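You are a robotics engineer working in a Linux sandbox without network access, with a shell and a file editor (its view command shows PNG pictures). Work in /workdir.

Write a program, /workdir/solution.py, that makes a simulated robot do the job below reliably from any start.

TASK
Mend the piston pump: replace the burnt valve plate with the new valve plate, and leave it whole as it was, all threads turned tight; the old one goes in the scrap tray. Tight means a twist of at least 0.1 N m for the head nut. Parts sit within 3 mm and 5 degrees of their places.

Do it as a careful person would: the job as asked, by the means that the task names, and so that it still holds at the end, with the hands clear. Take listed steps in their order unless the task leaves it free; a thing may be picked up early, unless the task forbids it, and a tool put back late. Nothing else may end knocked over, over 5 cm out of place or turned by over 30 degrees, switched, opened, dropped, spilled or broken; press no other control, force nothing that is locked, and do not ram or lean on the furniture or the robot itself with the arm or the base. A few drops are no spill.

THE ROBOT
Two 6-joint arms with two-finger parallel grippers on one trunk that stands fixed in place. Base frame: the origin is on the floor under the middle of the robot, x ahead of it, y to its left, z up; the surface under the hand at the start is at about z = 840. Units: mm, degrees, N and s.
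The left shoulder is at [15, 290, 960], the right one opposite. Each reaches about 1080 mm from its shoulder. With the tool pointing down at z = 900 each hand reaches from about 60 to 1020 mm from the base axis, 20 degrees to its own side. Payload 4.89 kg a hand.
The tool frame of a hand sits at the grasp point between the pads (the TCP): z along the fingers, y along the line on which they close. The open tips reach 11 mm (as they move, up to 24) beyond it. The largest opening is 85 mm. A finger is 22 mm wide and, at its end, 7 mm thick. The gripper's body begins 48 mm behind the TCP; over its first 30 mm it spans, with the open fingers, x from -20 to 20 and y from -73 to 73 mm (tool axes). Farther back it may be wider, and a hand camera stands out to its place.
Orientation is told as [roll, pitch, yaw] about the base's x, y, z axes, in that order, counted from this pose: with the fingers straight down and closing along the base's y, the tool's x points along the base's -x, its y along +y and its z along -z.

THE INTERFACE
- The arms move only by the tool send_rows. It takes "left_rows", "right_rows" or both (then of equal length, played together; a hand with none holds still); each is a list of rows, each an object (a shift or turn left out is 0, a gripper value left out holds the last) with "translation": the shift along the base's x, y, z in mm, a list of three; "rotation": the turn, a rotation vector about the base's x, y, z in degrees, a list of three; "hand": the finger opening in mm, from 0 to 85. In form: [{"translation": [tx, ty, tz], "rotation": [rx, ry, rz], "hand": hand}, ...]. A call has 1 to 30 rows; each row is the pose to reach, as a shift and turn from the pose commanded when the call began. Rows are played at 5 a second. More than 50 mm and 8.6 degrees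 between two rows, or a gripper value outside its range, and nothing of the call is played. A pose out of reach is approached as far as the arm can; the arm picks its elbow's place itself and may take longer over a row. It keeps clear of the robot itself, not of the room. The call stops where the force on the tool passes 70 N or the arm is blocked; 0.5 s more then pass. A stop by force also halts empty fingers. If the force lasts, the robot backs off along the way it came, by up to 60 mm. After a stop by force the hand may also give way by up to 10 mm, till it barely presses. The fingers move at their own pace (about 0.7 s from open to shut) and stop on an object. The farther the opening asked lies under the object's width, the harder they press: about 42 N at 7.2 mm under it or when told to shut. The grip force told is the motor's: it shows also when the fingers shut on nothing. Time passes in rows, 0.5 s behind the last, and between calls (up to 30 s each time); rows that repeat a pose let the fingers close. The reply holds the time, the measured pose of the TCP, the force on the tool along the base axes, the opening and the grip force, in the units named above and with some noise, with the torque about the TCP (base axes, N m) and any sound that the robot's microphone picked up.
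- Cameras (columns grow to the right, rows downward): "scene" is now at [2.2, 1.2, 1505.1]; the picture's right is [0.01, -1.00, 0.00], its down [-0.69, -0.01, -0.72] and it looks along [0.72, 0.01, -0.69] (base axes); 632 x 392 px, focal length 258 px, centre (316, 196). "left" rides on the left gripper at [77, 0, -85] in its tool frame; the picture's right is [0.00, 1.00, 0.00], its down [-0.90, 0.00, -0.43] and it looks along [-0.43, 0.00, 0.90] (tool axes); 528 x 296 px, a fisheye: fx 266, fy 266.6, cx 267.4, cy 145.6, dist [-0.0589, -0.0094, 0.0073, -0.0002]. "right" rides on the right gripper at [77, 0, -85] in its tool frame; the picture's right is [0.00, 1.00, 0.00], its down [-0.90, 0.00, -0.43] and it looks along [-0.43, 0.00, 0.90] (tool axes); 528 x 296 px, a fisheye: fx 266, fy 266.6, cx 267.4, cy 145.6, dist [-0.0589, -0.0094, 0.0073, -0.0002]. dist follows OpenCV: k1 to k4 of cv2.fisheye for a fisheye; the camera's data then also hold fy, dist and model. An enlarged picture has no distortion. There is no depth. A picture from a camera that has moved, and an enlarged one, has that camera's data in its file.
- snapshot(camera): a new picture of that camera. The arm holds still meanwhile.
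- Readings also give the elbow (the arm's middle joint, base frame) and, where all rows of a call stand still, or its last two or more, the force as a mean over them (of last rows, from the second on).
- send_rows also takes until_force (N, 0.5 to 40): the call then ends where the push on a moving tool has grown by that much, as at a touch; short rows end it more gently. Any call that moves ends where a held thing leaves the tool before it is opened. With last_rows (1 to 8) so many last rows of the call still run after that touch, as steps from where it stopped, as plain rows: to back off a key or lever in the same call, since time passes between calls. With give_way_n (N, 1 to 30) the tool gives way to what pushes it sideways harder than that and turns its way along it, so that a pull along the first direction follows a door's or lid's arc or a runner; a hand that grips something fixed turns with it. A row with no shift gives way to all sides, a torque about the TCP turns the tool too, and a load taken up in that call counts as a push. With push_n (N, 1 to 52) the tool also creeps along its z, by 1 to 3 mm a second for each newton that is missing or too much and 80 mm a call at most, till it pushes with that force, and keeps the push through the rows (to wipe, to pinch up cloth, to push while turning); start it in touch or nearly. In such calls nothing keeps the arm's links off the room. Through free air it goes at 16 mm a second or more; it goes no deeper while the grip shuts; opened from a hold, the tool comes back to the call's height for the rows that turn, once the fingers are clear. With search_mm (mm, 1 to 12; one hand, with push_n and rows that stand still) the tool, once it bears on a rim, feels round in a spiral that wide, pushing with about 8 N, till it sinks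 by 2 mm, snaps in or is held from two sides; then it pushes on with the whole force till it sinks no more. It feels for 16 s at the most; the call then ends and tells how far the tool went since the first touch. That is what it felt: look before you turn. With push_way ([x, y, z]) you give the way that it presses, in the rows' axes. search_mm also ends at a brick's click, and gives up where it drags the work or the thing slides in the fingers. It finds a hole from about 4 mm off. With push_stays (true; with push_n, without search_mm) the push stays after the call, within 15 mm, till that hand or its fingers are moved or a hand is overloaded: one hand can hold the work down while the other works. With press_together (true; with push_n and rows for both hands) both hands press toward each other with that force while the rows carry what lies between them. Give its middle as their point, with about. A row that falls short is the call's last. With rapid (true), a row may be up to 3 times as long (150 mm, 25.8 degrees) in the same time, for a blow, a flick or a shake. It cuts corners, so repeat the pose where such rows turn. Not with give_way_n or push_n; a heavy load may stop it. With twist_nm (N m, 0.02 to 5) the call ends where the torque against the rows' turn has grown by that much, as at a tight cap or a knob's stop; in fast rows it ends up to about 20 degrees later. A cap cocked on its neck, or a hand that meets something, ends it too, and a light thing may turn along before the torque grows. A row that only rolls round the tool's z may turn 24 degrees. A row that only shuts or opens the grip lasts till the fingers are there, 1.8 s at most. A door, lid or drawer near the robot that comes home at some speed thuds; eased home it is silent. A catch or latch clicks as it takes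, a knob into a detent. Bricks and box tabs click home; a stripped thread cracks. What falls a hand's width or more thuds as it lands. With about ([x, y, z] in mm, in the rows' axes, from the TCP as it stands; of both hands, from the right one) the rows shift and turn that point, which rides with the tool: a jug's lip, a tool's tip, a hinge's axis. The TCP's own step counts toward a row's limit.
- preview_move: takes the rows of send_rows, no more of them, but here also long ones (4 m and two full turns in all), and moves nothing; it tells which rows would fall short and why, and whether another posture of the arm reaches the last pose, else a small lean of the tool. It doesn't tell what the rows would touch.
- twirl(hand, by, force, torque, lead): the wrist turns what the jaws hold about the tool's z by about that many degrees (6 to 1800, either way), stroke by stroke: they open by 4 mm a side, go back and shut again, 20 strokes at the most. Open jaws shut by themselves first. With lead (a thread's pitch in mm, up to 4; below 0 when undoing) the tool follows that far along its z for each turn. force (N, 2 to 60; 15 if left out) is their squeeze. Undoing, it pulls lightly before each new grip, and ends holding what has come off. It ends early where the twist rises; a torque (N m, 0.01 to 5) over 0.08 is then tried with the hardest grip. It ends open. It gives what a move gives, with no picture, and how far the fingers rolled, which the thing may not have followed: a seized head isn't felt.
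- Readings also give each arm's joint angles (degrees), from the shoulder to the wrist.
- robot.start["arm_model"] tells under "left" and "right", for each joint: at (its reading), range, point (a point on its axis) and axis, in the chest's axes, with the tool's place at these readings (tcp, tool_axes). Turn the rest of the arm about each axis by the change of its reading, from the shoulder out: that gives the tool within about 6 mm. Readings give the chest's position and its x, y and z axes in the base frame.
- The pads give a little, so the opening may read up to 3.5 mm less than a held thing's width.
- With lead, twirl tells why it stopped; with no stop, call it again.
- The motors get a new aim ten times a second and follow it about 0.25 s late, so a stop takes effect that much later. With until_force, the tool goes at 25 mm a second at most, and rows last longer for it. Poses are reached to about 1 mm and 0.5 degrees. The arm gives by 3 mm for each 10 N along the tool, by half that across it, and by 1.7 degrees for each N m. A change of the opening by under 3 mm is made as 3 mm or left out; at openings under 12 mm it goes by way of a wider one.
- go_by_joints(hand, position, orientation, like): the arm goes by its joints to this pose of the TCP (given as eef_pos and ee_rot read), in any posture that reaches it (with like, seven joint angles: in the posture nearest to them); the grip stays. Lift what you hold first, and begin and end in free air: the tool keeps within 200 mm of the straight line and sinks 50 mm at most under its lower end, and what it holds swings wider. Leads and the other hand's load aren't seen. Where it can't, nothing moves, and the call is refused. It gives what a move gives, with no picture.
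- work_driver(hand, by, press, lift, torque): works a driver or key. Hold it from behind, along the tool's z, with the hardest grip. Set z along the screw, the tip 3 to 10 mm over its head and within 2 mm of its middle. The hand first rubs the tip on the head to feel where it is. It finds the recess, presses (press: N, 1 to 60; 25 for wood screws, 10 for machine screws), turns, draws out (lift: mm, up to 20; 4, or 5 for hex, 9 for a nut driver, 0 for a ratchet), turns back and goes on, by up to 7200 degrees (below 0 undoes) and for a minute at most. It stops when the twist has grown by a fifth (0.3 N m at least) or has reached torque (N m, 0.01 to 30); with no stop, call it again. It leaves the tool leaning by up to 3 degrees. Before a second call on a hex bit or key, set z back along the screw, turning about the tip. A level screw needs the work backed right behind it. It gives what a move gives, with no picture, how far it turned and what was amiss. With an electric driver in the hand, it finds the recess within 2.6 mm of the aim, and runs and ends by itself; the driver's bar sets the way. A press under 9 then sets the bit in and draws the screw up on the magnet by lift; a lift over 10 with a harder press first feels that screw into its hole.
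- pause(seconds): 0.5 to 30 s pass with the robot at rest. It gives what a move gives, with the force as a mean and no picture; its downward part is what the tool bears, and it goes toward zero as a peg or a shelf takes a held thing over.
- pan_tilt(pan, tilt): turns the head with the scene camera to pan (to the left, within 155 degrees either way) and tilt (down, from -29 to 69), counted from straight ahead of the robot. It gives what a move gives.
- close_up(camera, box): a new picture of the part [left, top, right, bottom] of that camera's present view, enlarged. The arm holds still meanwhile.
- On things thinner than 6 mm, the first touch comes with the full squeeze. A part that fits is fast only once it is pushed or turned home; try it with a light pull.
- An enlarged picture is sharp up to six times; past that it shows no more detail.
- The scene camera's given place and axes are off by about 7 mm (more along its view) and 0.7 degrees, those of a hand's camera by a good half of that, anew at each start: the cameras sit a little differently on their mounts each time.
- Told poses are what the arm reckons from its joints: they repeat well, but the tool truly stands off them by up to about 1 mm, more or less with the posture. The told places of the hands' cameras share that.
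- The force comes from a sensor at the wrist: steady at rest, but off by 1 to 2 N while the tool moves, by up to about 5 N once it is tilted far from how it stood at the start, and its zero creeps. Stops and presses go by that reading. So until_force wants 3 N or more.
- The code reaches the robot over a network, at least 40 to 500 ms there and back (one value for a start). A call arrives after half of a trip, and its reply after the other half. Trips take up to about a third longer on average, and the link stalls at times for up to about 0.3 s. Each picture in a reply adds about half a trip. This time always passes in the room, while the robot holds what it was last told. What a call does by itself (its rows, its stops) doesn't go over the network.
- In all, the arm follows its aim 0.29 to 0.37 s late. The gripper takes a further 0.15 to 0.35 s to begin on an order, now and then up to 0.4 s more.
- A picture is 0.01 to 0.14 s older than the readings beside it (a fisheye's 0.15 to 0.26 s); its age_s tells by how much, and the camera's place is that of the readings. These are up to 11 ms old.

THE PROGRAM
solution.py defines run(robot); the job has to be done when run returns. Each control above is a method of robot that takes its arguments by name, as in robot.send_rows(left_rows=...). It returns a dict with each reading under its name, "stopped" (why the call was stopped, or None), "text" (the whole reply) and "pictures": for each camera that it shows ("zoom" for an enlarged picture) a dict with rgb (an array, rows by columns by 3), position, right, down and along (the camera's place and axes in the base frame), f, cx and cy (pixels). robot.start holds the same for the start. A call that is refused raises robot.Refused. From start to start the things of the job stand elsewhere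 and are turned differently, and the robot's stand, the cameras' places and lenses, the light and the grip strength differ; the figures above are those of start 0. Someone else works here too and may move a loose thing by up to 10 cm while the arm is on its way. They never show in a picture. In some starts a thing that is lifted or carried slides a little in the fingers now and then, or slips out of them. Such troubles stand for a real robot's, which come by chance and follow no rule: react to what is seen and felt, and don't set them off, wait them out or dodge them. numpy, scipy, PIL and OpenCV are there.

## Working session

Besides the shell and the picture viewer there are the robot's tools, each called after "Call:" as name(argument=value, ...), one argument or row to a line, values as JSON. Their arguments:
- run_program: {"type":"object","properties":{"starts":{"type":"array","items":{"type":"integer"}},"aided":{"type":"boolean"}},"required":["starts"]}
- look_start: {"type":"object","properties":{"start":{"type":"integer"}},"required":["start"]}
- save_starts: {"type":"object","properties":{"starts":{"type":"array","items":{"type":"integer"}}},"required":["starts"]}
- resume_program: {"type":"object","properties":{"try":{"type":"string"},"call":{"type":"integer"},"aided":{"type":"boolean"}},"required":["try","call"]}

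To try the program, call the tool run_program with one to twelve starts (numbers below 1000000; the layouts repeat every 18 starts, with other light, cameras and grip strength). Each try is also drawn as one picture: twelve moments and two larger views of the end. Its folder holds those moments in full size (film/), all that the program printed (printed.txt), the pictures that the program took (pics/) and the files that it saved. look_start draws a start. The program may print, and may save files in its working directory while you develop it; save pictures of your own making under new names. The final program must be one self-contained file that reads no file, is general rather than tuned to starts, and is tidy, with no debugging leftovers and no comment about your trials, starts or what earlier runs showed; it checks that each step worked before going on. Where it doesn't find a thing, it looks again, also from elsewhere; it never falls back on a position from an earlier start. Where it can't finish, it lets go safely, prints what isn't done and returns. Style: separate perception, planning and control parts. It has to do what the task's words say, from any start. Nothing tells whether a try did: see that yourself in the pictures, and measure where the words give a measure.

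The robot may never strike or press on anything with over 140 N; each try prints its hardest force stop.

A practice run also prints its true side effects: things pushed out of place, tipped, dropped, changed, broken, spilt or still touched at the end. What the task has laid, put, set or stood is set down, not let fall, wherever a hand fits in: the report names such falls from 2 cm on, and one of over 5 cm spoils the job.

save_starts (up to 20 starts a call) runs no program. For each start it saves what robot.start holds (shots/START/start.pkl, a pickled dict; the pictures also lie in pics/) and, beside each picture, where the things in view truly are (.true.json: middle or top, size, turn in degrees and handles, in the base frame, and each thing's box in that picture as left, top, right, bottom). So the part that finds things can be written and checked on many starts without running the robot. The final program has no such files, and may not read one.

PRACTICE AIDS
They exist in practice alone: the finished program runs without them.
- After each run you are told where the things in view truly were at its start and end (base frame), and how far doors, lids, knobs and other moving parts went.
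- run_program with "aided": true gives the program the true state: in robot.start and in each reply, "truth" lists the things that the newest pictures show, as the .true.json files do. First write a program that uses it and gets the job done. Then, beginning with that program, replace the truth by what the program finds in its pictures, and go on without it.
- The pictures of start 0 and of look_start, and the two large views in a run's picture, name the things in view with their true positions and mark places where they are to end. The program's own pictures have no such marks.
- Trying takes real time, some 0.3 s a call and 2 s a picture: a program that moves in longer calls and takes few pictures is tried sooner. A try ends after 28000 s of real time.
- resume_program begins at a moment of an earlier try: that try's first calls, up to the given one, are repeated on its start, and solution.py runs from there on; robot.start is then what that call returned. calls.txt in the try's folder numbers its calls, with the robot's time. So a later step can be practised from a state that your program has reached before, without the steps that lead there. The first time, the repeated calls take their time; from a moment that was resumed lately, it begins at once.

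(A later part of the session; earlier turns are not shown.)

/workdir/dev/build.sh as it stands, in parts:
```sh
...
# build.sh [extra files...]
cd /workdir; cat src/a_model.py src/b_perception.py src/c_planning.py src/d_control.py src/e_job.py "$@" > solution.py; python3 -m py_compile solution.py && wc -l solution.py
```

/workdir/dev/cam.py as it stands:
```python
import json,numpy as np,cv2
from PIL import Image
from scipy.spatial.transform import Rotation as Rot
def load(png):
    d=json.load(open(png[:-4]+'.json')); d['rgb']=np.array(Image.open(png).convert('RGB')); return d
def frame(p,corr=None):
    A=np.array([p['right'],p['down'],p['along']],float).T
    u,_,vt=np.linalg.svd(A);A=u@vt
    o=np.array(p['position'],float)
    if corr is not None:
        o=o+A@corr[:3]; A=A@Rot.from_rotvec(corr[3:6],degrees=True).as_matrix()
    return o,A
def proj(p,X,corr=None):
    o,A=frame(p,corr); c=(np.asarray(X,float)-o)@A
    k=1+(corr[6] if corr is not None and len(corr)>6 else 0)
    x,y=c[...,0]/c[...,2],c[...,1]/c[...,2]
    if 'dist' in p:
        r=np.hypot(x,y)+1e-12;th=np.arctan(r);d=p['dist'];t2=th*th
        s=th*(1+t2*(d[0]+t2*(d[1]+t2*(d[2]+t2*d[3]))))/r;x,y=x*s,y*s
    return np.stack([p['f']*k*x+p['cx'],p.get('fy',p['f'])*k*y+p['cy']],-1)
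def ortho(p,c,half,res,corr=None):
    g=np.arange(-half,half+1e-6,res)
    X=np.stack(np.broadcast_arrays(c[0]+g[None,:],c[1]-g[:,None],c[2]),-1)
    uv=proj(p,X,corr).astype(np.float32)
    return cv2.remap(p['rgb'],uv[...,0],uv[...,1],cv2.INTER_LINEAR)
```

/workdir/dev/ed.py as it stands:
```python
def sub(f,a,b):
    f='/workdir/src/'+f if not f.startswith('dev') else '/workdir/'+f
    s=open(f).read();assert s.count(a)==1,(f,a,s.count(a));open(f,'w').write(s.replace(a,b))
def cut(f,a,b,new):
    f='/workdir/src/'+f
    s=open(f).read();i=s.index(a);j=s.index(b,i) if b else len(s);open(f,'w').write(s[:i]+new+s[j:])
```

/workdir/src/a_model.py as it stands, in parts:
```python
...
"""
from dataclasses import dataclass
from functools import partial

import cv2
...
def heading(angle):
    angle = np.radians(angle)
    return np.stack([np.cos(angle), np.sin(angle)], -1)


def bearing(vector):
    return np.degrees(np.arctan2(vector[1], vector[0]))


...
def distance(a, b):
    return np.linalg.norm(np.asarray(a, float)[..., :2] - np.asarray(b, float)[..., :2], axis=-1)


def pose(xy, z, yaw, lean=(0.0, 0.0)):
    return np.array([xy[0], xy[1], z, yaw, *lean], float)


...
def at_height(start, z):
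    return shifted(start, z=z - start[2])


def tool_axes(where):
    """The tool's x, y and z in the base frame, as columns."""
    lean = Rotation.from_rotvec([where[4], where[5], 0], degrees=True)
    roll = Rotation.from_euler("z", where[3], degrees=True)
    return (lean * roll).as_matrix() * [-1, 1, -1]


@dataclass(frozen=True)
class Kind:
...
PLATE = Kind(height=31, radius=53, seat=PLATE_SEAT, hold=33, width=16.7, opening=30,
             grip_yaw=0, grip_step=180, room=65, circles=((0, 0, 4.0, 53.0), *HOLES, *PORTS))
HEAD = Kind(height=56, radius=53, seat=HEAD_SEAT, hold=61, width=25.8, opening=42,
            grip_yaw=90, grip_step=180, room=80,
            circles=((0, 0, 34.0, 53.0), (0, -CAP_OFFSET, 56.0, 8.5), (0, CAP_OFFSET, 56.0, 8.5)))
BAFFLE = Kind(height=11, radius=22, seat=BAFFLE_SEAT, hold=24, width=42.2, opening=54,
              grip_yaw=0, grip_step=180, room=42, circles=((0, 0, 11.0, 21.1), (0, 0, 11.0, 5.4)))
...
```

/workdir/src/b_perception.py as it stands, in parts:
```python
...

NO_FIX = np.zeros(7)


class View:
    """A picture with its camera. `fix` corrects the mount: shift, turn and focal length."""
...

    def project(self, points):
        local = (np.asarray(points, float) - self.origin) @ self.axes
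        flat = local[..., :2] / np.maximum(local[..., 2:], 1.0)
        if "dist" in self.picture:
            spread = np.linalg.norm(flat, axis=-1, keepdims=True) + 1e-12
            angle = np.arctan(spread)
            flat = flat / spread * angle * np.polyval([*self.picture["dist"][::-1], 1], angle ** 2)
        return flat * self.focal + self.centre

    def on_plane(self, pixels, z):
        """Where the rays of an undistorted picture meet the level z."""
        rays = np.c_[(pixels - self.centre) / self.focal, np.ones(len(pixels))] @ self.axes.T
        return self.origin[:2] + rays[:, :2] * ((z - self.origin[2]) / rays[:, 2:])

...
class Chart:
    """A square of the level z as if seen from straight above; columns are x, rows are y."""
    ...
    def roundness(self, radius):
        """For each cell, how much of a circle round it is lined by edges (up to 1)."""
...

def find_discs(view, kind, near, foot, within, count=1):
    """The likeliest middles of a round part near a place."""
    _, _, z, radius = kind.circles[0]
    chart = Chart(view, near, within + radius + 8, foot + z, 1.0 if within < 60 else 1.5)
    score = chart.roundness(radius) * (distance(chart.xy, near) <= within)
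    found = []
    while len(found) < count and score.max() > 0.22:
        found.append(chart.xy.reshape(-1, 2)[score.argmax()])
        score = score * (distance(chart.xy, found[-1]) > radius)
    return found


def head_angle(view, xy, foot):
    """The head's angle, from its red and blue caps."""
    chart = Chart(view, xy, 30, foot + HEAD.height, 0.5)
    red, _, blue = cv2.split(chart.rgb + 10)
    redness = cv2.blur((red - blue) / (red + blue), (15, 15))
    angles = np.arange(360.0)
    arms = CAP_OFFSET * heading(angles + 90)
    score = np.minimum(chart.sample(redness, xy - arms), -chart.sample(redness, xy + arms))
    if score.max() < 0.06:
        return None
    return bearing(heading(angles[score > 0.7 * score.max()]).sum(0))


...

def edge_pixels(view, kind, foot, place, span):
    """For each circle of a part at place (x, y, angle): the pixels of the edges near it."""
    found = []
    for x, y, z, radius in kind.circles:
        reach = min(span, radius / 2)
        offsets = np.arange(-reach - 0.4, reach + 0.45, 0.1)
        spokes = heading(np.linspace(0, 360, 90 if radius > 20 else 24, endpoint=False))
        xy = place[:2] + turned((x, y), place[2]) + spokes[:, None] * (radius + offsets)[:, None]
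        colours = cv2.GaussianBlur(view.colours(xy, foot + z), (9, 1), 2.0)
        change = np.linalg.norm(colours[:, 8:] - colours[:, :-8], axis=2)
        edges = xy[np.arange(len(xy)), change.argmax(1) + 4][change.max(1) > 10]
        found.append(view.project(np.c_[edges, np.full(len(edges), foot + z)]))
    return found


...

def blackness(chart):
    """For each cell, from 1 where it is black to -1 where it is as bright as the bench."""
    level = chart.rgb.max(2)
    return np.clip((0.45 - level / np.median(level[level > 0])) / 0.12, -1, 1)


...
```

View /workdir/start0/pics/000_scene.png

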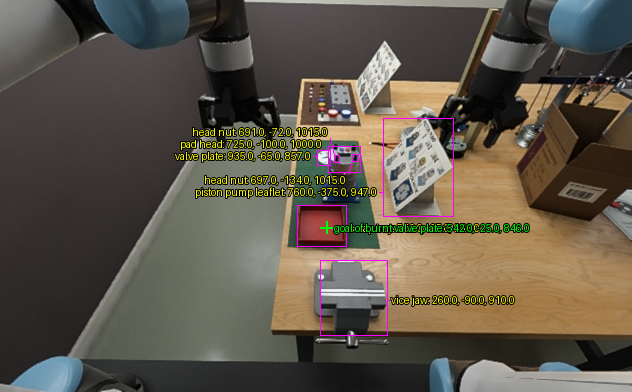

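```bash
cd /workdir && for s in 0 8 13; do echo "--- $s"; grep -B9 "slipped out" runs/021_start$s/printed.txt | cut -c1-260; done; sed -n 1,3p runs/021_start13/calls.txt | cut -c1-300
```

```text
--- 0
      T ['scrap tray', [542.0, -25.0, 856.0], -180.0, 0, [842.0, 870.0]]
== fit the head
157 558.8 r move<travel<go 17 [370.1, -304.8, 1104.1] [-0.1, -0.2, 15.2] F [0.2, 0.3, 0.0] Tz 0.0 w 84.7 0   real 786
158 560.5 r move<pick<take 4 [369.5, -304.8, 958.9] [-0.1, 0.1, 15.2] F [0.0, 1.0, 0.2] Tz 0.01 w 84.7 0   real 787
159 close_up close_up<measure<pick {'camera': 'right', 'box': [175, 24, 369, 218]} real 788
    measure_disc [[370.06, -304.73], 840.1, 14, -74.76] -> [370.85, -305.37, -74.5] 0.0s
160 564.3 r feel<reach_down<pick 12 [371.1, -305.5, 900.8] [-0.1, 0.0, 15.2] F [-0.4, 0.8, 0.2] Tz 0.0 w 42.2 0   real 791
161 566.7 r fingers<clasp<pick 1 [370.9, -305.5, 901.0] [-0.1, 0.0, 15.1] F [0.2, 1.2, 0.4] Tz -0.03 w 25.8 42   real 794
162 568.3 r move<pick<take 3 [370.7, -305.6, 926.6] [-0.2, 0.0, 15.2] F [-0.2, 0.4, 0.3] Tz -0.02 w 0.0 34 stopped in row 3 (right hand): the held thing left the tool; the commanded pose is now the measured one  real 796
The head slipped out of the fingers.
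--- 8
      T ['head nut', [425.0, -270.0, 849.0], -106.0, 0, [840.0, 858.0]]
      T ['head nut', [374.0, -311.0, 849.0], -106.0, 0, [840.0, 858.0]]
      T ['burnt valve plate', [775.0, -100.0, 983.0], -180.0, 0, [968.0, 999.0]]
      T ['scrap tray', [592.0, -25.0, 856.0], 180.0, 0, [842.0, 870.0]]
== scrap the burnt valve plate
129 491.3 r move<travel<go 8 [774.2, -99.8, 1067.8] [-0.1, 0.2, 0.6] F [0.8, 0.0, -0.2] Tz -0.02 w 29.9 0   real 698
130 495.1 r feel<reach_down<lift_off 15 [774.9, -100.3, 999.8] [-0.1, 0.2, 0.5] F [0.7, 0.2, -0.3] Tz 0.01 w 29.9 0   real 701
131 496.6 r fingers<clasp<lift_off 1 [774.9, -100.3, 999.9] [0.0, 0.2, 0.5] F [0.6, 0.8, -0.1] Tz 0.02 w 17.3 29   real 703
132 499.1 r feel<lift_off<take 10 [774.9, -100.2, 1044.4] [0.0, 0.1, 0.5] F [0.8, 0.3, -0.9] Tz -0.01 w 0.0 22 stopped in row 9 (right hand): the held thing left the tool; the commanded pose is now the measured one  real 707
The burnt valve plate slipped out of the fingers.
--- 13
      T ['head nut', [700.0, -95.0, 849.0], -64.0, 0, [840.0, 858.0]]
      T ['head nut', [836.0, 75.0, 849.0], -64.0, 0, [840.0, 858.0]]
      T ['head nut', [806.0, 35.0, 849.0], -64.0, 0, [840.0, 858.0]]
      T ['head nut', [491.0, 120.0, 849.0], -65.0, 0, [840.0, 858.0]]
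== take off the oil baffle
114 428.3 l move<travel<go 11 [795.4, 230.6, 1068.2] [0.1, 0.1, 45.0] F [-0.6, 0.5, 0.5] Tz -0.02 w 54.5 0   real 610
115 431.7 l feel<reach_down<lift_off 13 [795.4, 230.4, 1010.0] [0.0, 0.2, 44.9] F [-0.3, 0.1, 0.9] Tz 0.01 w 54.5 0   real 612
116 433.8 l fingers<clasp<lift_off 1 [795.3, 230.4, 1010.2] [0.0, 0.2, 44.9] F [-0.1, 0.4, 1.3] Tz 0.01 w 41.6 41   real 616
117 436.3 l feel<lift_off<take 7 [795.2, 230.4, 1041.1] [0.0, 0.2, 44.9] F [0.1, 0.8, 0.1] Tz 0.0 w 28.3 2 stopped in row 7 (left hand): the held thing left the tool; the commanded pose is now the measured one  real 619
The oil baffle slipped out of the fingers.
--
165 547.2 l move<travel<go 14 [869.8, 430.1, 1105.1] [0.0, 0.0, -4.3] F [0.4, -0.8, -0.2] Tz -0.01 w 84.9 0   real 758
166 548.8 l move<pick<take 4 [870.9, 430.6, 960.4] [0.0, 0.1, -4.2] F [-0.2, 0.3, 0.4] Tz -0.01 w 84.9 0   real 760
167 close_up close_up<measure<pick {'camera': 'left', 'box': [170, 30, 364, 224]} real 760
    measure_disc [[870.37, 430.27], 841.6, 14, 85.7] -> [870.24, 430.35, 85.67] 0.0s
168 552.2 l feel<reach_down<pick 12 [870.5, 430.2, 902.4] [0.0, 0.1, -4.2] F [0.2, -0.3, 1.0] Tz -0.01 w 42.3 0   real 763
169 553.9 l fingers<clasp<pick 1 [870.5, 430.0, 902.5] [0.0, 0.1, -4.3] F [-1.2, -1.9, 0.7] Tz -0.04 w 26.0 41   real 765
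170 555.3 l move<pick<take 3 [870.3, 430.1, 926.9] [0.0, 0.1, -4.2] F [0.3, 0.3, -5.0] Tz -0.03 w 26.0 41   real 767
171 557.6 l move<pick<take 7 [870.9, 430.3, 1104.7] [0.0, 0.1, -4.3] F [-0.1, 0.1, -5.2] Tz -0.01 w 26.0 40   real 770
172 561.2 l move<travel<go 17 [810.9, 270.9, 1104.8] [0.2, 0.0, -44.9] F [0.1, -0.1, 0.5] Tz 0.01 w 0.0 27 stopped in row 13 (left hand): the held thing left the tool; the commanded pose is now the measured one {'heard': 'thud'} real 775
The head slipped out of the fingers.
1 1.8 s send_rows
2 4.8 s send_rows
3 5.0 s snapshot
```

View /workdir/runs/021_start13/film.png

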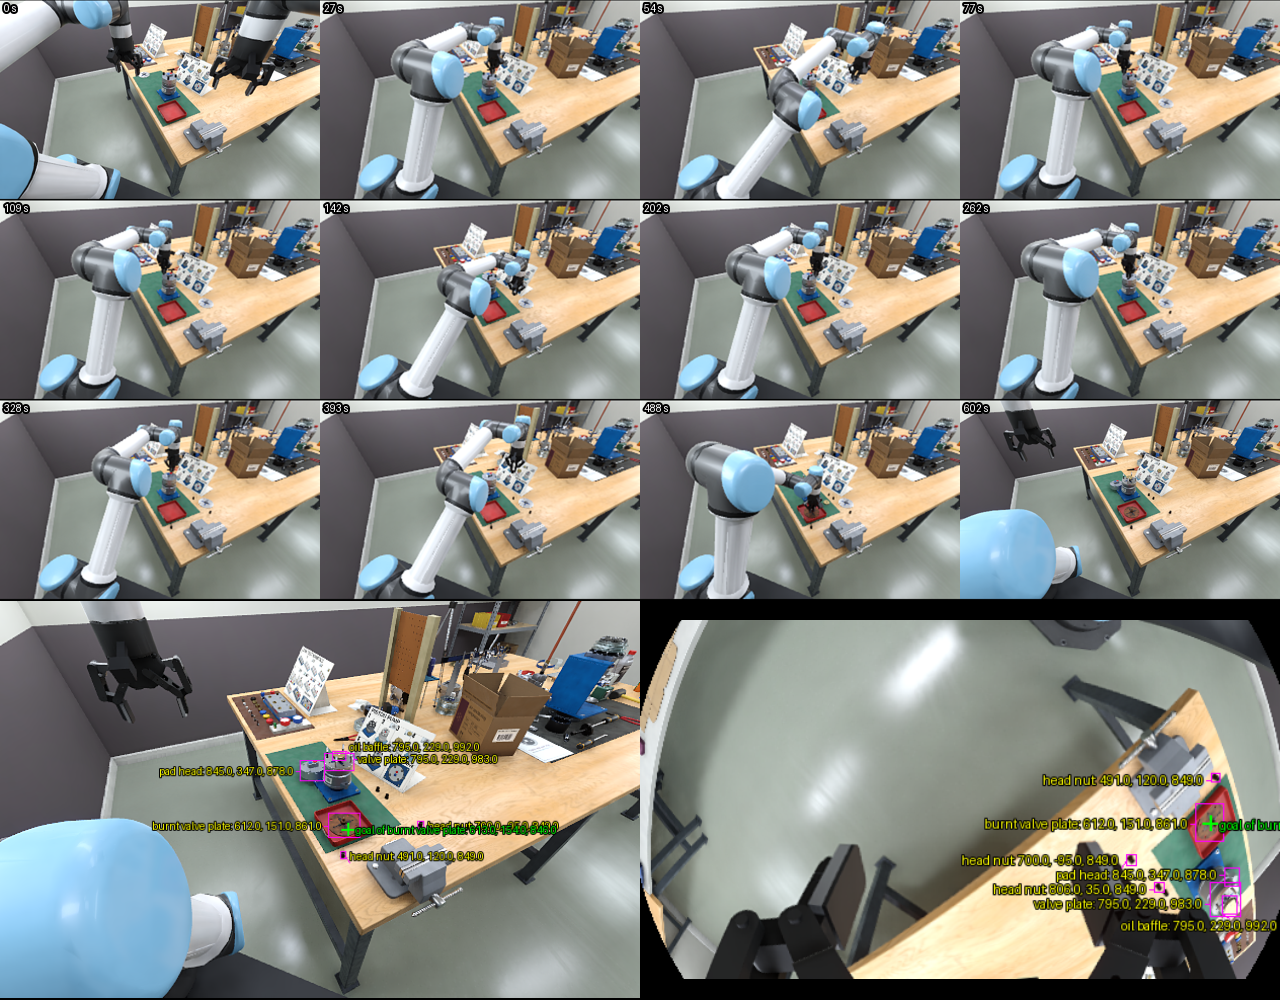

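```bash
cd /workdir && ls runs/021_start13/pics | grep png | tr '\n' ' '; echo; ls runs/023_start1/pics | grep png | tr '\n' ' '; echo; grep -n "calibrate" runs/021_start13/printed.txt runs/023_start1/printed.txt | cut -c1-260; sed -n '/The head slipped/,$p' runs/021_start13/printed.txt | cut -c1-150 | head -70
```

```text
000_left.png 000_right.png 000_scene.png 003_scene.png 005_zoom.png 008_zoom.png 010_zoom.png 012_zoom.png 015_zoom.png 017_zoom.png 019_zoom.png 027_left.png 028_zoom.png 032_zoom.png 169_left.png 171_left.png 173_left.png 182_zoom.png 194_zoom.png 206_zoom.png 213_left.png 214_zoom.png 215_zoom.png 216_zoom.png 218_left.png 219_zoom.png 220_zoom.png 221_zoom.png 222_zoom.png 224_left.png 225_zoom.png 226_zoom.png 227_zoom.png 228_zoom.png 231_left.png 232_zoom.png 233_zoom.png 234_zoom.png 235_zoom.png 237_left.png 238_zoom.png 239_zoom.png 240_zoom.png 241_zoom.png 244_left.png 245_zoom.png 
000_left.png 000_right.png 000_scene.png 003_scene.png 006_zoom.png 008_zoom.png 011_zoom.png 013_zoom.png 015_zoom.png 018_zoom.png 020_zoom.png 051_left.png 052_zoom.png 056_zoom.png 059_left.png 060_zoom.png 064_zoom.png 067_left.png 068_zoom.png 072_zoom.png 075_left.png 076_zoom.png 080_zoom.png 083_left.png 084_zoom.png 088_zoom.png 091_left.png 092_zoom.png 096_zoom.png 099_left.png 100_zoom.png 104_zoom.png 107_left.png 108_zoom.png 111_zoom.png 115_left.png 116_zoom.png 137_left.png 138_zoom.png 142_zoom.png 151_left.png 152_zoom.png 155_zoom.png 158_left.png 160_left.png 163_left.png 165_left.png 168_left.png 171_left.png 
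runs/021_start13/printed.txt:34:    calibrate [972.0] -> [[0.27, 1.09, -2.42, 0.93, -0.19, 0.03, 0.0], [795.37, 230.28, 44.85], 0.35] 0.3s
runs/021_start13/printed.txt:45:    calibrate [971.6] -> [[0.27, 0.93, -2.06, 0.93, -0.19, 0.03, 0.0], [795.37, 230.27, 44.87], 0.35] 0.3s
runs/023_start1/printed.txt:33:    calibrate [972.0] -> [[-1.91, 4.99, -4.75, 0.66, 0.12, 0.57, 0.0], [725.19, -0.25, -0.38], 0.35] 0.3s
runs/023_start1/printed.txt:44:    calibrate [970.9] -> [[-1.88, 4.58, -3.76, 0.68, 0.11, 0.57, 0.0], [725.2, -0.25, -0.37], 0.35] 0.3s
The head slipped out of the fingers.
173 563.2 l move<travel<go 6 [880.2, 269.6, 1078.9] [0.2, 0.0, -1.0] F [0.3, -0.3, -0.1] Tz 0.0 w 85.1 0   real 777
174 snapshot snapshot<search<find_again {'camera': 'left'} real 778
175 close_up close_up<measure<search {'camera': 'left', 'box': [271, 8, 391, 128]} real 779
    measure_disc [[844.9, 348.4], 841.6, 12, 85.67] -> None 0.0s
176 close_up close_up<measure<search {'camera': 'left', 'box': [140, 0, 260, 120]} real 779
    measure_disc [[810.4, 190.9], 841.6, 12, 85.67] -> None 0.0s
177 close_up close_up<measure<search {'camera': 'left', 'box': [161, 141, 260, 240]} real 780
    measure_disc [[1012.9, 186.4], 841.6, 12, 85.67] -> None 0.0s
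178 567.3 l move<travel<go 12 [847.3, 330.7, 1077.1] [0.0, 0.1, 58.8] F [0.1, -0.6, 0.9] Tz 0.01 w 85.1 0   real 783
179 snapshot snapshot<search<find_again {'camera': 'left'} real 783
180 close_up close_up<measure<search {'camera': 'left', 'box': [214, 45, 337, 168]} real 784
    measure_disc [[844.9, 346.9], 841.6, 12, 85.67] -> None 0.0s
181 close_up close_up<measure<search {'camera': 'left', 'box': [292, 0, 411, 119]} real 785
    measure_disc [[723.4, 322.9], 841.6, 12, 85.67] -> None 0.0s
182 close_up close_up<measure<search {'camera': 'left', 'box': [148, 0, 271, 123]} real 786
    measure_disc [[871.9, 240.4], 841.6, 12, 85.67] -> None 0.0s
183 close_up close_up<measure<search {'camera': 'left', 'box': [54, 28, 157, 131]} real 786
    measure_disc [[1017.4, 184.9], 841.6, 12, 85.67] -> None 0.0s
184 571.7 l move<travel<go 12 [844.7, 209.9, 1078.1] [0.0, 0.1, -61.2] F [0.4, 0.2, 0.5] Tz 0.01 w 85.1 0   real 789
185 snapshot snapshot<search<find_again {'camera': 'left'} real 790
186 close_up close_up<measure<search {'camera': 'left', 'box': [56, 11, 160, 115]} real 791
    measure_disc [[628.9, 159.4], 841.6, 12, 85.67] -> None 0.0s
187 close_up close_up<measure<search {'camera': 'left', 'box': [262, 0, 386, 124]} real 792
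    measure_disc [[846.4, 346.9], 841.6, 12, 85.67] -> None 0.0s
188 close_up close_up<measure<search {'camera': 'left', 'box': [142, 25, 261, 144]} real 792
    measure_disc [[765.4, 186.4], 841.6, 12, 85.67] -> None 0.0s
189 close_up close_up<measure<search {'camera': 'left', 'box': [80, 89, 176, 185]} real 793
    measure_disc [[696.4, 70.9], 841.6, 12, 85.67] -> None 0.0s
190 576.4 l move<travel<go 14 [776.8, 332.6, 1078.2] [0.0, 0.1, 118.9] F [-0.4, 0.2, 0.2] Tz -0.02 w 85.1 0   real 796
191 snapshot snapshot<search<find_again {'camera': 'left'} real 797
192 close_up close_up<measure<search {'camera': 'left', 'box': [151, 22, 271, 142]} real 798
    measure_disc [[846.4, 348.4], 841.6, 12, 85.67] -> None 0.0s
193 close_up close_up<measure<search {'camera': 'left', 'box': [373, 0, 478, 105]} real 798
    measure_disc [[633.4, 154.9], 841.6, 12, 85.67] -> None 0.0s
194 close_up close_up<measure<search {'camera': 'left', 'box': [250, 0, 376, 126]} real 799
    measure_disc [[768.4, 235.9], 841.6, 12, 85.67] -> None 0.0s
195 close_up close_up<measure<search {'camera': 'left', 'box': [230, 49, 351, 170]} real 800
    measure_disc [[742.9, 333.4], 841.6, 12, 85.67] -> None 0.0s
196 582.7 l move<travel<go 17 [775.1, 212.2, 1078.8] [-0.1, -0.1, -121.3] F [-0.2, 0.3, 0.0] Tz -0.01 w 85.1 0   real 804
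197 snapshot snapshot<search<find_again {'camera': 'left'} real 804
198 close_up close_up<measure<search {'camera': 'left', 'box': [212, 56, 333, 177]} real 805
    measure_disc [[766.9, 186.4], 841.6, 12, 85.67] -> None 0.0s
199 close_up close_up<measure<search {'camera': 'left', 'box': [126, 0, 244, 118]} real 806
    measure_disc [[726.4, 324.4], 841.6, 12, 85.67] -> None 0.0s
200 close_up close_up<measure<search {'camera': 'left', 'box': [151, 133, 249, 231]} real 806
    measure_disc [[628.9, 157.9], 841.6, 12, 85.67] -> None 0.0s
201 close_up close_up<measure<search {'camera': 'left', 'box': [222, 152, 324, 254]} real 807
    measure_disc [[700.9, 75.4], 841.6, 12, 85.67] -> None 0.0s
202 590.6 l move<travel<go 30 [775.0, 212.0, 1078.6] [0.0, -0.2, 115.0] F [0.2, -0.1, 0.5] Tz -0.01 w 85.1 0   real 813
203 594.6 l move<travel<go 11 [743.7, 289.6, 1078.6] [0.0, -0.2, 163.6] F [-0.2, 0.1, -0.3] Tz -0.02 w 85.1 0   real 815
204 snapshot snapshot<search<find_again {'camera': 'left'} real 816
205 close_up close_up<measure<search {'camera': 'left', 'box': [134, 0, 253, 119]} real 817
    measure_disc [[846.4, 349.9], 841.6, 12, 85.67] -> [845.7, 348.92, 44.55] 0.0s
Trying again: the head is out of reach.
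Trying again: the head is out of reach.
Stopped: the head is out of reach. Not done: fit the head; screw on the head nut; screw on the head nut; screw on the head nut; screw on the head nut;
206 601.4 l move<travel<rest 23 [359.6, 479.8, 1290.3] [0.0, -0.1, 37.6] F [0.0, -0.3, 0.7] Tz -0.01 w 85.1 0   real 821
```

```bash
cd /workdir && P=runs/021_start13/pics; python3 dev/mont.py pics/a.png 4 $P/213_left.png $P/218_left.png $P/169_left.png $P/171_left.png $P/214_zoom.png $P/219_zoom.png $P/226_zoom.png $P/232_zoom.png $P/245_zoom.png $P/206_zoom.png $P/227_zoom.png $P/194_zoom.png; cat dev/mont.py
```

```text
import sys
from PIL import Image, ImageDraw
out=sys.argv[1]; cols=int(sys.argv[2]); fs=sys.argv[3:]
ims=[Image.open(f).convert('RGB') for f in fs]
W=max(i.width for i in ims);H=max(i.height for i in ims)
rows=(len(ims)+cols-1)//cols
m=Image.new('RGB',(W*cols,H*rows))
d=ImageDraw.Draw(m)
for k,i in enumerate(ims):
    m.paste(i,((k%cols)*W,(k//cols)*H)); d.text(((k%cols)*W+2,(k//cols)*H+2),fs[k].replace('runs/','').replace('/pics','')[-34:],fill=(255,255,0))
if m.width>1900: m=m.resize((1900,int(m.height*1900/m.width)),Image.LANCZOS)
m.save(out)
```

View /workdir/pics/a.png

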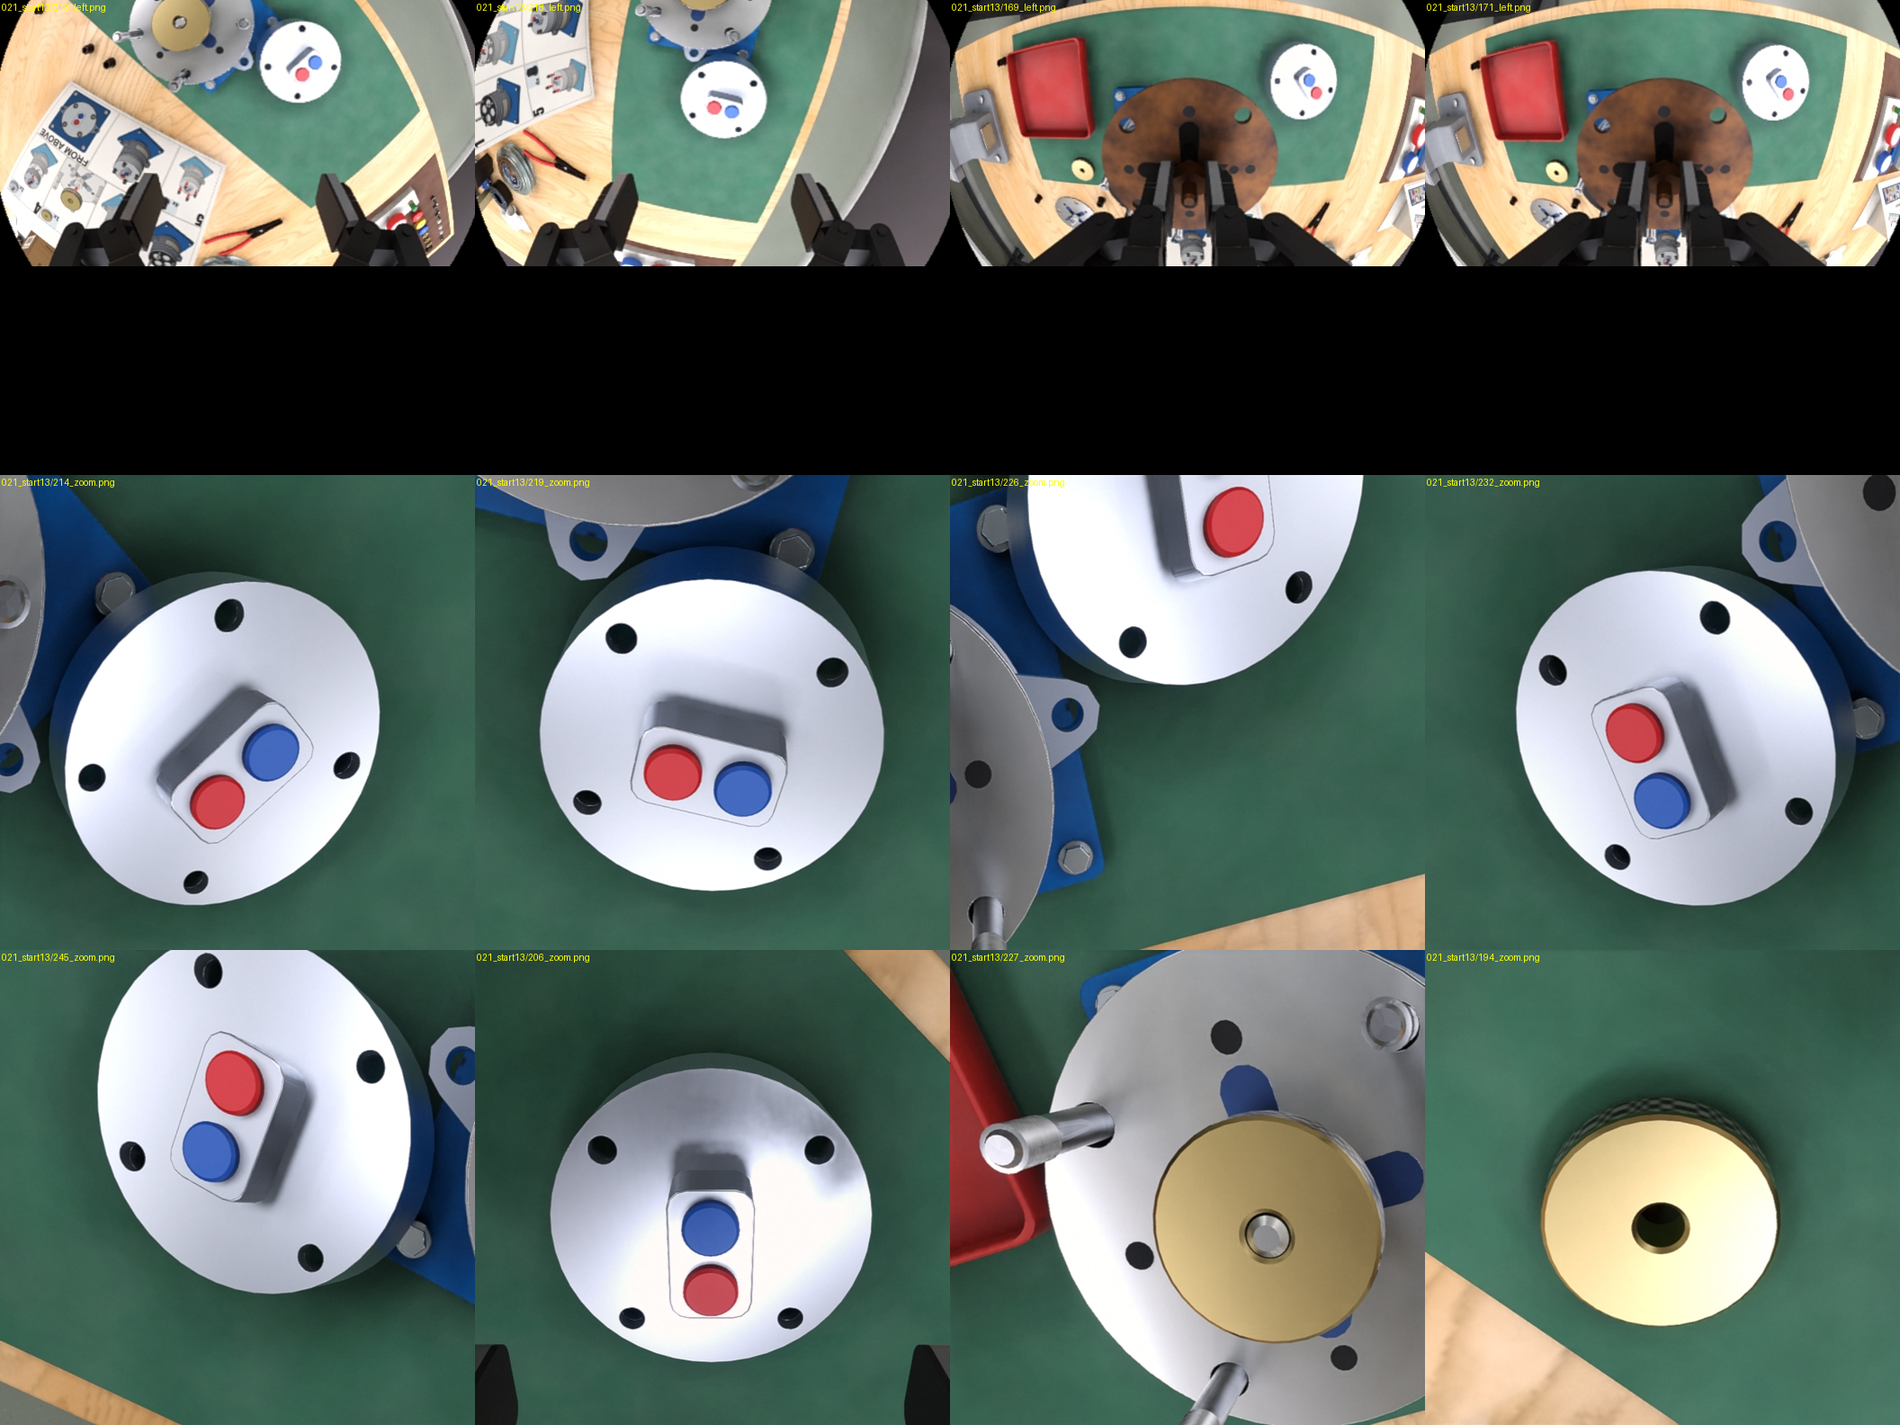

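```bash
cd /workdir && cp -r src dev/src_ctx3 && cat > /tmp/e1.py <<'EOF'
import sys; sys.path.insert(0,'/workdir/dev')
from ed import *
sub('a_model.py','from dataclasses import dataclass\nfrom functools import partial\n','from copy import copy\nfrom dataclasses import dataclass\nfrom functools import partial\nfrom itertools import product\n')
cut('a_model.py','def tool_axes(where):','@dataclass(frozen=True)','''def rotation(where):
    """The turn of a pose as a matrix: first its yaw, then its lean."""
    lean = Rotation.from_rotvec([where[4], where[5], 0], degrees=True)
    return (lean * Rotation.from_euler("z", where[3], degrees=True)).as_matrix()


def tool_axes(where):
    """The tool's x, y and z in the base frame, as columns."""
    return rotation(where) * [-1, 1, -1]


''')
sub('b_perception.py','''    def project(self, points):''','''    def seen_from(self, place):
        """The same view in the frame of a part at that pose."""
        local, turn = copy(self), rotation(place)
        local.origin, local.axes = (self.origin - place[:3]) @ turn, turn.T @ self.axes
        return local

    def project(self, points):''')
cut('b_perception.py','def find_discs(','def head_angle','''def find_discs(view, kind, near, foot, within, count=1):
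    """The likeliest middles of a round part near a place, as (likeness, place)."""
    _, _, z, radius = kind.circles[0]
    chart = Chart(view, near, within + radius + 8, foot + z, 1.0 if within < 60 else 1.5)
    score = chart.roundness(radius) * (distance(chart.xy, near) <= within)
    found = []
    while len(found) < count and score.max() > 0.22:
        found.append((score.max(), chart.xy.reshape(-1, 2)[score.argmax()]))
        score = score * (distance(chart.xy, found[-1][1]) > radius)
    return found


''')
cut('b_perception.py','def edge_pixels(','def blackness','''def edge_pixels(view, kind, place, span):
    """For each circle of a part at that pose: the pixels of the edges near it."""
    view, found = view.seen_from(place), []
    for x, y, z, radius in kind.circles:
        reach = min(span, radius / 2)
        offsets = np.arange(-reach - 0.4, reach + 0.45, 0.1)
        spokes = heading(np.linspace(0, 360, 90 if radius > 20 else 24, endpoint=False))
        xy = (x, y) + spokes[:, None] * (radius + offsets)[:, None]
        colours = cv2.GaussianBlur(view.colours(xy, z), (9, 1), 2.0)
        change = np.linalg.norm(colours[:, 8:] - colours[:, :-8], axis=2)
        edges = xy[np.arange(len(xy)), change.argmax(1) + 4][change.max(1) > 10]
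        found.append(view.project(np.c_[edges, np.full(len(edges), z)]))
    return found


def edge_errors(view, kind, place, pixels):
    """How far each edge lies from its circle, circle by circle."""
    view = view.seen_from(place)
    return [distance(view.on_plane(edges, z), (x, y)) - radius for (x, y, z, radius), edges in zip(kind.circles, pixels)]


def measure_disc(view, kind, guess, within, slack=0.6, freedom=SLIDING):
    """Pose of a head, plate or baffle near a guess, in an enlarged picture, or None."""
    local = view.seen_from(guess)
    for _, xy in find_discs(local, kind, (0, 0), 0, within):
        angle = 0 if kind is BAFFLE else (head_angle if kind is HEAD else plate_angle)(local, xy, 0)
        if angle is None:
            return None
        place = guess + np.r_[rotation(guess) @ [*xy, 0], angle, 0, 0]

        def errors(change):
            return np.concatenate([*edge_errors(view, kind, place + change @ freedom, pixels), change / 100])

        for span in (2.5 + slack, 1.5 + slack, 0.9 + slack):
            pixels = edge_pixels(view, kind, place, span)
            if len(pixels[0]) < 30:
                return None
            place = place + least_squares(errors, np.zeros(len(freedom)), loss="cauchy", f_scale=slack / 2).x @ freedom
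        if (np.abs(edge_errors(view, kind, place, pixels)[0]) < slack).sum() >= 36:
            return place
    return None


def measure_fallen(view, kind, guess, within):
    """As measure_disc, for a part that may lie askew or a little higher or lower than guessed."""
    leans = (-18, -9, 0, 9, 18)
    guesses = [guess + (0, 0, rise, 0, *lean) for rise in (-8, 0, 8) for lean in product(leans, leans)]
    likeness = [max((score for score, _ in find_discs(view.seen_from(one), kind, (0, 0), 0, within)), default=0)
                for one in guesses]
    best = [guesses[index] for index in np.argsort(likeness)[::-1][:4] if likeness[index] > 0]
    places = (measure_disc(view, kind, one, within, freedom=TUMBLING) for one in best)
    return next((place for place in places if place is not None), None)


def calibrate(pictures, places, foot, known=None):
    """A hand camera's mount and the head's pose, from views all round the head.

    With the head's pose known, one view will do. Returns fix, pose and how far the views disagree.
    """
    places = [at_height(own, foot) for own in places]
    place = pose(np.mean(places, 0), foot, bearing(heading(np.array(places)[:, 3]).sum(0))) if known is None else known
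    fix, freedom = NO_FIX, SLIDING if known is None else SLIDING[:0]

    def errors(values):
        rows = [edge_errors(View(picture, values[:7]), HEAD, place + values[7:] @ freedom, edges)
                for picture, edges in zip(pictures, pixels)]
        doubts = values[:7] / [10, 10, 10, 1, 1, 1, 0.002]
        return np.concatenate([*(circle for row in rows for circle in row), doubts])

    for span in (4.0, 2.0, 1.5):
        pixels = [edge_pixels(View(picture, fix), HEAD, own, span) for picture, own in zip(pictures, places)]
        solved = least_squares(errors, np.r_[fix, np.zeros(len(freedom))], loss="soft_l1", f_scale=span / 10).x
        fix, place = solved[:7], place + solved[7:] @ freedom
        places = [place] * len(pictures)
    checks = [measure_disc(View(picture, fix), HEAD, place, 6) for picture in pictures]
    return fix, place, np.median([np.inf if own is None else distance(own, place) for own in checks])


''')
sub('b_perception.py','NO_FIX = np.zeros(7)\n','''NO_FIX = np.zeros(7)
TUMBLING = np.eye(6)            # the ways in which a pose is left free in a fit
SLIDING = TUMBLING[[0, 1, 3]]
''')
EOF
python3 /tmp/e1.py && cat src/a_model.py src/b_perception.py > dev/per.py && cat > dev/t8.py <<'EOF'
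import sys,time,glob;sys.path.insert(0,'/workdir/dev')
from per import *
from cam import load
P='/workdir/runs/021_start13/pics/'
pics=[load(P+'%03d_zoom.png'%n) for n in (8,10,12,15,17,19)]
pl=[measure_disc(View(p),HEAD,pose((795,230),972,0),18,slack=2.5) for p in pics]
t=time.time();fix,place,err=calibrate(pics,pl,971.6);print(fix.round(2),place.round(2),err,time.time()-t)
print([np.round(x,2) for x in calibrate(pics[:1],pl[:1],971.6,place)])
for n in (213,218,224,231,237,244):
    v=View(load(P+'%03d_left.png'%n),fix);t=time.time()
    c=sorted([(s,z,xy) for z in 840+np.arange(0,196,13) for s,xy in find_discs(v,HEAD,(811,271),z,250,3)],key=lambda c:-c[0])
    print(n,[(round(s,2),z-840,*xy.round()) for s,z,xy in c[:7]],round(time.time()-t,1))
for n in (214,219,226,232,245,227):
    v=View(load(P+'%03d_zoom.png'%n),fix);t=time.time()
    r=measure_fallen(v,HEAD,pose((845,348),845,0),16);print(n,r if r is None else r.round(1),round(time.time()-t,1))
print(measure_fallen(View(load(P+'194_zoom.png'),fix),BAFFLE,pose((738,77),845,0),16).round(1))
print(measure_fallen(View(load(P+'182_zoom.png'),fix),PLATE,pose((788,-57),845,0),16).round(1))
print(measure_fallen(View(load(P+'206_zoom.png'),fix),HEAD,pose((868,433),845,0),16).round(1))
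print(measure_fallen(View(load(P+'227_zoom.png'),fix),BAFFLE,pose((793,233),985,0),16).round(1))
print(measure_fallen(View(load(P+'227_zoom.png'),fix),PLATE,pose((793,233),965,0),16))
EOF
python3 dev/t8.py 2>&1 | sed 's/np.float[0-9]*//g;s/np.int64//g'; tail -12 runs/021_start13/printed.txt | head -0; grep -h "pad head" runs/021_start13/*.txt | tail -1
```

```text
[ 0.49  0.71 -1.99  0.86 -0.27  0.02  0.  ] [795.37 230.27 971.6   44.8    0.     0.  ] 0.3522127368300421 0.31095290184020996
[array([-1.67, -0.33, -2.35,  0.79,  0.24,  0.25, -0.  ]), array([795.37, 230.27, 971.6 ,  44.8 ,   0.  ,   0.  ]), (0.03)]
213 [((0.96), (0), (845.0), (348.0)), ((0.92), (13), (842.0), (344.0)), ((0.63), (26), (839.0), (340.0)), ((0.61), (39), (832.0), (334.0)), ((0.49), (52), (826.0), (334.0)), ((0.48), (65), (822.0), (334.0)), ((0.44), (13), (809.0), (191.0))] 1.0
218 [((0.95), (0), (845.0), (348.0)), ((0.91), (13), (844.0), (344.0)), ((0.69), (26), (840.0), (340.0)), ((0.6), (39), (833.0), (332.0)), ((0.49), (52), (828.0), (334.0)), ((0.48), (182), (980.0), (272.0)), ((0.43), (143), (1008.0), (167.0))] 1.0
224 [((0.68), (104), (796.0), (230.0)), ((0.64), (91), (792.0), (227.0)), ((0.62), (91), (684.0), (204.0)), ((0.62), (52), (648.0), (194.0)), ((0.61), (65), (656.0), (200.0)), ((0.61), (117), (800.0), (240.0)), ((0.59), (78), (671.0), (200.0))] 0.9
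231 [((0.96), (0), (846.0), (348.0)), ((0.93), (13), (845.0), (344.0)), ((0.69), (26), (844.0), (340.0)), ((0.6), (52), (652.0), (188.0)), ((0.59), (91), (684.0), (204.0)), ((0.59), (65), (658.0), (179.0)), ((0.58), (78), (670.0), (204.0))] 1.0
237 [((0.73), (104), (797.0), (232.0)), ((0.7), (91), (794.0), (228.0)), ((0.58), (117), (803.0), (240.0)), ((0.5), (104), (695.0), (212.0)), ((0.49), (130), (806.0), (246.0)), ((0.49), (26), (648.0), (166.0)), ((0.48), (104), (636.0), (92.0))] 0.9
244 [((0.73), (0), (846.0), (350.0)), ((0.68), (13), (846.0), (346.0)), ((0.56), (26), (653.0), (161.0)), ((0.55), (91), (794.0), (228.0)), ((0.54), (104), (797.0), (230.0)), ((0.52), (65), (686.0), (196.0)), ((0.52), (104), (696.0), (206.0))] 1.0
214 [840.4 344.7 849.4  45.2  -5.1   7.5] 0.6
219 [841.2 343.4 848.8  45.2  -5.7   7.1] 0.6
226 [ 8.488e+02  3.494e+02  8.329e+02  1.399e+02 -8.000e-01 -1.000e-01] 0.6
232 [842.7 343.  849.5  45.   -5.6   6.4] 0.6
245 [843.7 344.3 850.   45.2  -4.9   6. ] 0.6
227 None 0.5
[ 7.402e+02  7.480e+01  8.427e+02  0.000e+00 -4.000e-01  1.100e+00]
[ 7.911e+02 -5.950e+01  8.398e+02  7.430e+01  9.000e-01 -2.000e-01]
[ 8.705e+02  4.302e+02  8.411e+02  8.550e+01 -1.000e-01  2.000e-01]
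[795.9 228.6 995.5  -0.  -25.7   1.8]
[ 7.95235262e+02  2.29799748e+02  9.68932061e+02  4.51712790e+01
  5.74199021e-01 -2.76367099e-02]
      T ['pad head', [871.0, 430.0, 870.0], -94.0, 0, [842.0, 898.0]]
```

```bash
cd /workdir && cat > /tmp/e2.py <<'EOF'
import sys; sys.path.insert(0,'/workdir/dev')
from ed import *
sub('b_perception.py','''        spokes = heading(np.linspace(0, 360, 90 if radius > 20 else 24, endpoint=False))
''','''        spokes = heading(np.linspace(0, 360, spoke_count(radius), endpoint=False))
''')
sub('b_perception.py','''def edge_pixels(view''','''def spoke_count(radius):
    return 90 if radius > 20 else 24


def edge_pixels(view''')
sub('b_perception.py','''def measure_disc(view''','''def support(view, kind, place, slack=0.6):
    """For each circle of a part at that pose: the share of it along which an edge is seen."""
    errors = edge_errors(view, kind, place, edge_pixels(view, kind, place, 0.9 + slack))
    return np.array([(np.abs(own) < slack).sum() / spoke_count(circle[3]) for own, circle in zip(errors, kind.circles)])


def measure_disc(view''')
sub('b_perception.py','''        if (np.abs(edge_errors(view, kind, place, pixels)[0]) < slack).sum() >= 36:
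''','''        if support(view, kind, place, slack)[0] >= 0.4:
''')
cut('b_perception.py','def measure_fallen','def calibrate','''def measure_fallen(view, kind, guess, within):
    """As measure_disc, for a part that may lie askew or a little higher or lower than guessed."""
    def likeness(one):
        found = find_discs(view.seen_from(one), kind, (0, 0), 0, within)
        return found[0][0] - 0.004 * np.hypot(*one[4:]) if found else 0

    leans = (-18, -9, 0, 9, 18)
    guesses = [guess + (0, 0, rise, 0, *lean) for rise in (-8, 0, 8) for lean in product(leans, leans)]
    for one in sorted(guesses, key=likeness, reverse=True)[:4]:
        place = measure_disc(view, kind, one, within, freedom=TUMBLING)
        if place is not None and support(view, kind, place).mean() > 0.6:
            return place
    return None


''')
EOF
python3 /tmp/e2.py && cat src/a_model.py src/b_perception.py > dev/per.py && cat > dev/t8.py <<'EOF'
import sys,time,glob;sys.path.insert(0,'/workdir/dev')
from per import *
from cam import load
np.set_printoptions(suppress=True,precision=2,linewidth=200)
P='/workdir/runs/021_start13/pics/'
fix=np.array([0.27, 0.93, -2.06, 0.93, -0.19, 0.03, 0.0])
def t(n,k,xy,z):
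    v=View(load(P+'%03d_zoom.png'%n),fix)
    r=measure_fallen(v,k,pose(xy,z,0),16);print(n,r,r is not None and support(v,k,r))
for n in (214,219,226,232,245,227): t(n,HEAD,(845,348),845)
t(194,BAFFLE,(738,77),845);t(182,PLATE,(788,-57),845);t(206,HEAD,(868,433),845);t(227,BAFFLE,(793,233),985);t(227,PLATE,(793,233),965)
for n in (225,233,240): t(n,PLATE,(610,152),848)
t(219,PLATE,(845,348),875)
EOF
python3 dev/t8.py; ls runs/021_start8/pics runs/019_start1/pics runs/021_start2/pics | tr '\n' ' '
```

```text
214 [840.2  344.95 849.62  45.17  -4.97   7.53] [1.   0.67 0.67]
219 [840.84 343.31 848.97  45.09  -5.71   7.15] [1.   0.67 0.67]
226 None False
232 [842.57 342.72 849.55  45.09  -5.64   6.39] [1.   0.67 0.71]
245 [843.85 344.05 850.1   45.22  -4.96   5.99] [0.88 0.71 0.71]
227 None False
194 [740.16  74.83 842.81  -0.    -0.31   1.19] [1.   0.92]
182 [791.13 -59.49 839.92  74.33   0.94  -0.24] [1.   0.92 1.   1.   1.   1.   1.   1.   1.  ]
206 [870.45 430.29 841.18  85.58  -0.08   0.19] [1.   0.71 0.75]
227 None False
227 None False
225 [611.11 153.45 847.15  45.15   0.69   0.51] [1.   1.   1.   0.96 1.   1.   1.   0.96 1.  ]
233 [612.73 149.59 847.05  45.12  -0.75  -0.41] [1. 1. 1. 1. 1. 1. 1. 1. 1.]
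240 [613.16 153.65 844.04  45.12   0.77  -0.32] [0.92 1.   1.   0.38 1.   1.   1.   0.96 1.  ]
219 None False
runs/019_start1/pics: 000_left.json 000_left.png 000_right.json 000_right.png 000_scene.json 000_scene.png 003_scene.json 003_scene.png 006_zoom.json 006_zoom.png 008_zoom.json 008_zoom.png 010_zoom.json 010_zoom.png 013_zoom.json 013_zoom.png 015_zoom.json 015_zoom.png 018_zoom.json 018_zoom.png 020_zoom.json 020_zoom.png 028_left.json 028_left.png 029_zoom.json 029_zoom.png 032_zoom.json 032_zoom.png 165_left.json 165_left.png 167_left.json 167_left.png 169_left.json 169_left.png 171_left.json 171_left.png 180_zoom.json 180_zoom.png 192_zoom.json 192_zoom.png 204_zoom.json 204_zoom.png 216_zoom.json 216_zoom.png 262_zoom.json 262_zoom.png 306_zoom.json 306_zoom.png 348_zoom.json 348_zoom.png 395_left.json 395_left.png 397_left.json 397_left.png 399_left.json 399_left.png 401_left.json 401_left.png 402_zoom.json 402_zoom.png 404_zoom.json 404_zoom.png  runs/021_start2/pics: 000_left.json 000_left.png 000_right.json 000_right.png 000_scene.json 000_scene.png 003_scene.json 003_scene.png 005_zoom.json 005_zoom.png 008_zoom.json 008_zoom.png 010_zoom.json 010_zoom.png 012_zoom.json 012_zoom.png 015_zoom.json 015_zoom.png 017_zoom.json 017_zoom.png 019_zoom.json 019_zoom.png 027_left.json 027_left.png 028_zoom.json 028_zoom.png 032_zoom.json 032_zoom.png 036_zoom.json 036_zoom.png 169_left.json 169_left.png 178_zoom.json 178_zoom.png 190_zoom.json 190_zoom.png 202_zoom.json 202_zoom.png 213_zoom.json 213_zoom.png 257_zoom.json 257_zoom.png 298_zoom.json 298_zoom.png 341_zoom.json 341_zoom.png 382_left.json 382_left.png 383_zoom.json 383_zoom.png 385_left.json 385_left.png 387_zoom.json 387_zoom.png  runs/021_start8/pics: 000_left.json 000_left.png 000_right.json 000_right.png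 000_scene.json 000_scene.png 003_scene.json 003_scene.png 006_zoom.json 006_zoom.png 008_zoom.json 008_zoom.png 011_zoom.json 011_zoom.png 013_zoom.json 013_zoom.png 015_zoom.json 015_zoom.png 018_zoom.json 018_zoom.png 021_zoom.json 021_zoom.png 029_right.json 029_right.png 030_zoom.json 030_zoom.png 038_zoom.json 038_zoom.png 042_zoom.json 042_zoom.png 180_right.json 180_right.png 188_zoom.json 188_zoom.png 201_zoom.json 201_zoom.png 213_zoom.json 213_zoom.png 225_zoom.json 225_zoom.png 270_zoom.json 270_zoom.png 313_zoom.json 313_zoom.png 352_zoom.json 352_zoom.png 404_right.json 404_right.png 405_zoom.json 405_zoom.png 407_right.json 407_right.png 409_zoom.json 409_zoom.png 
```

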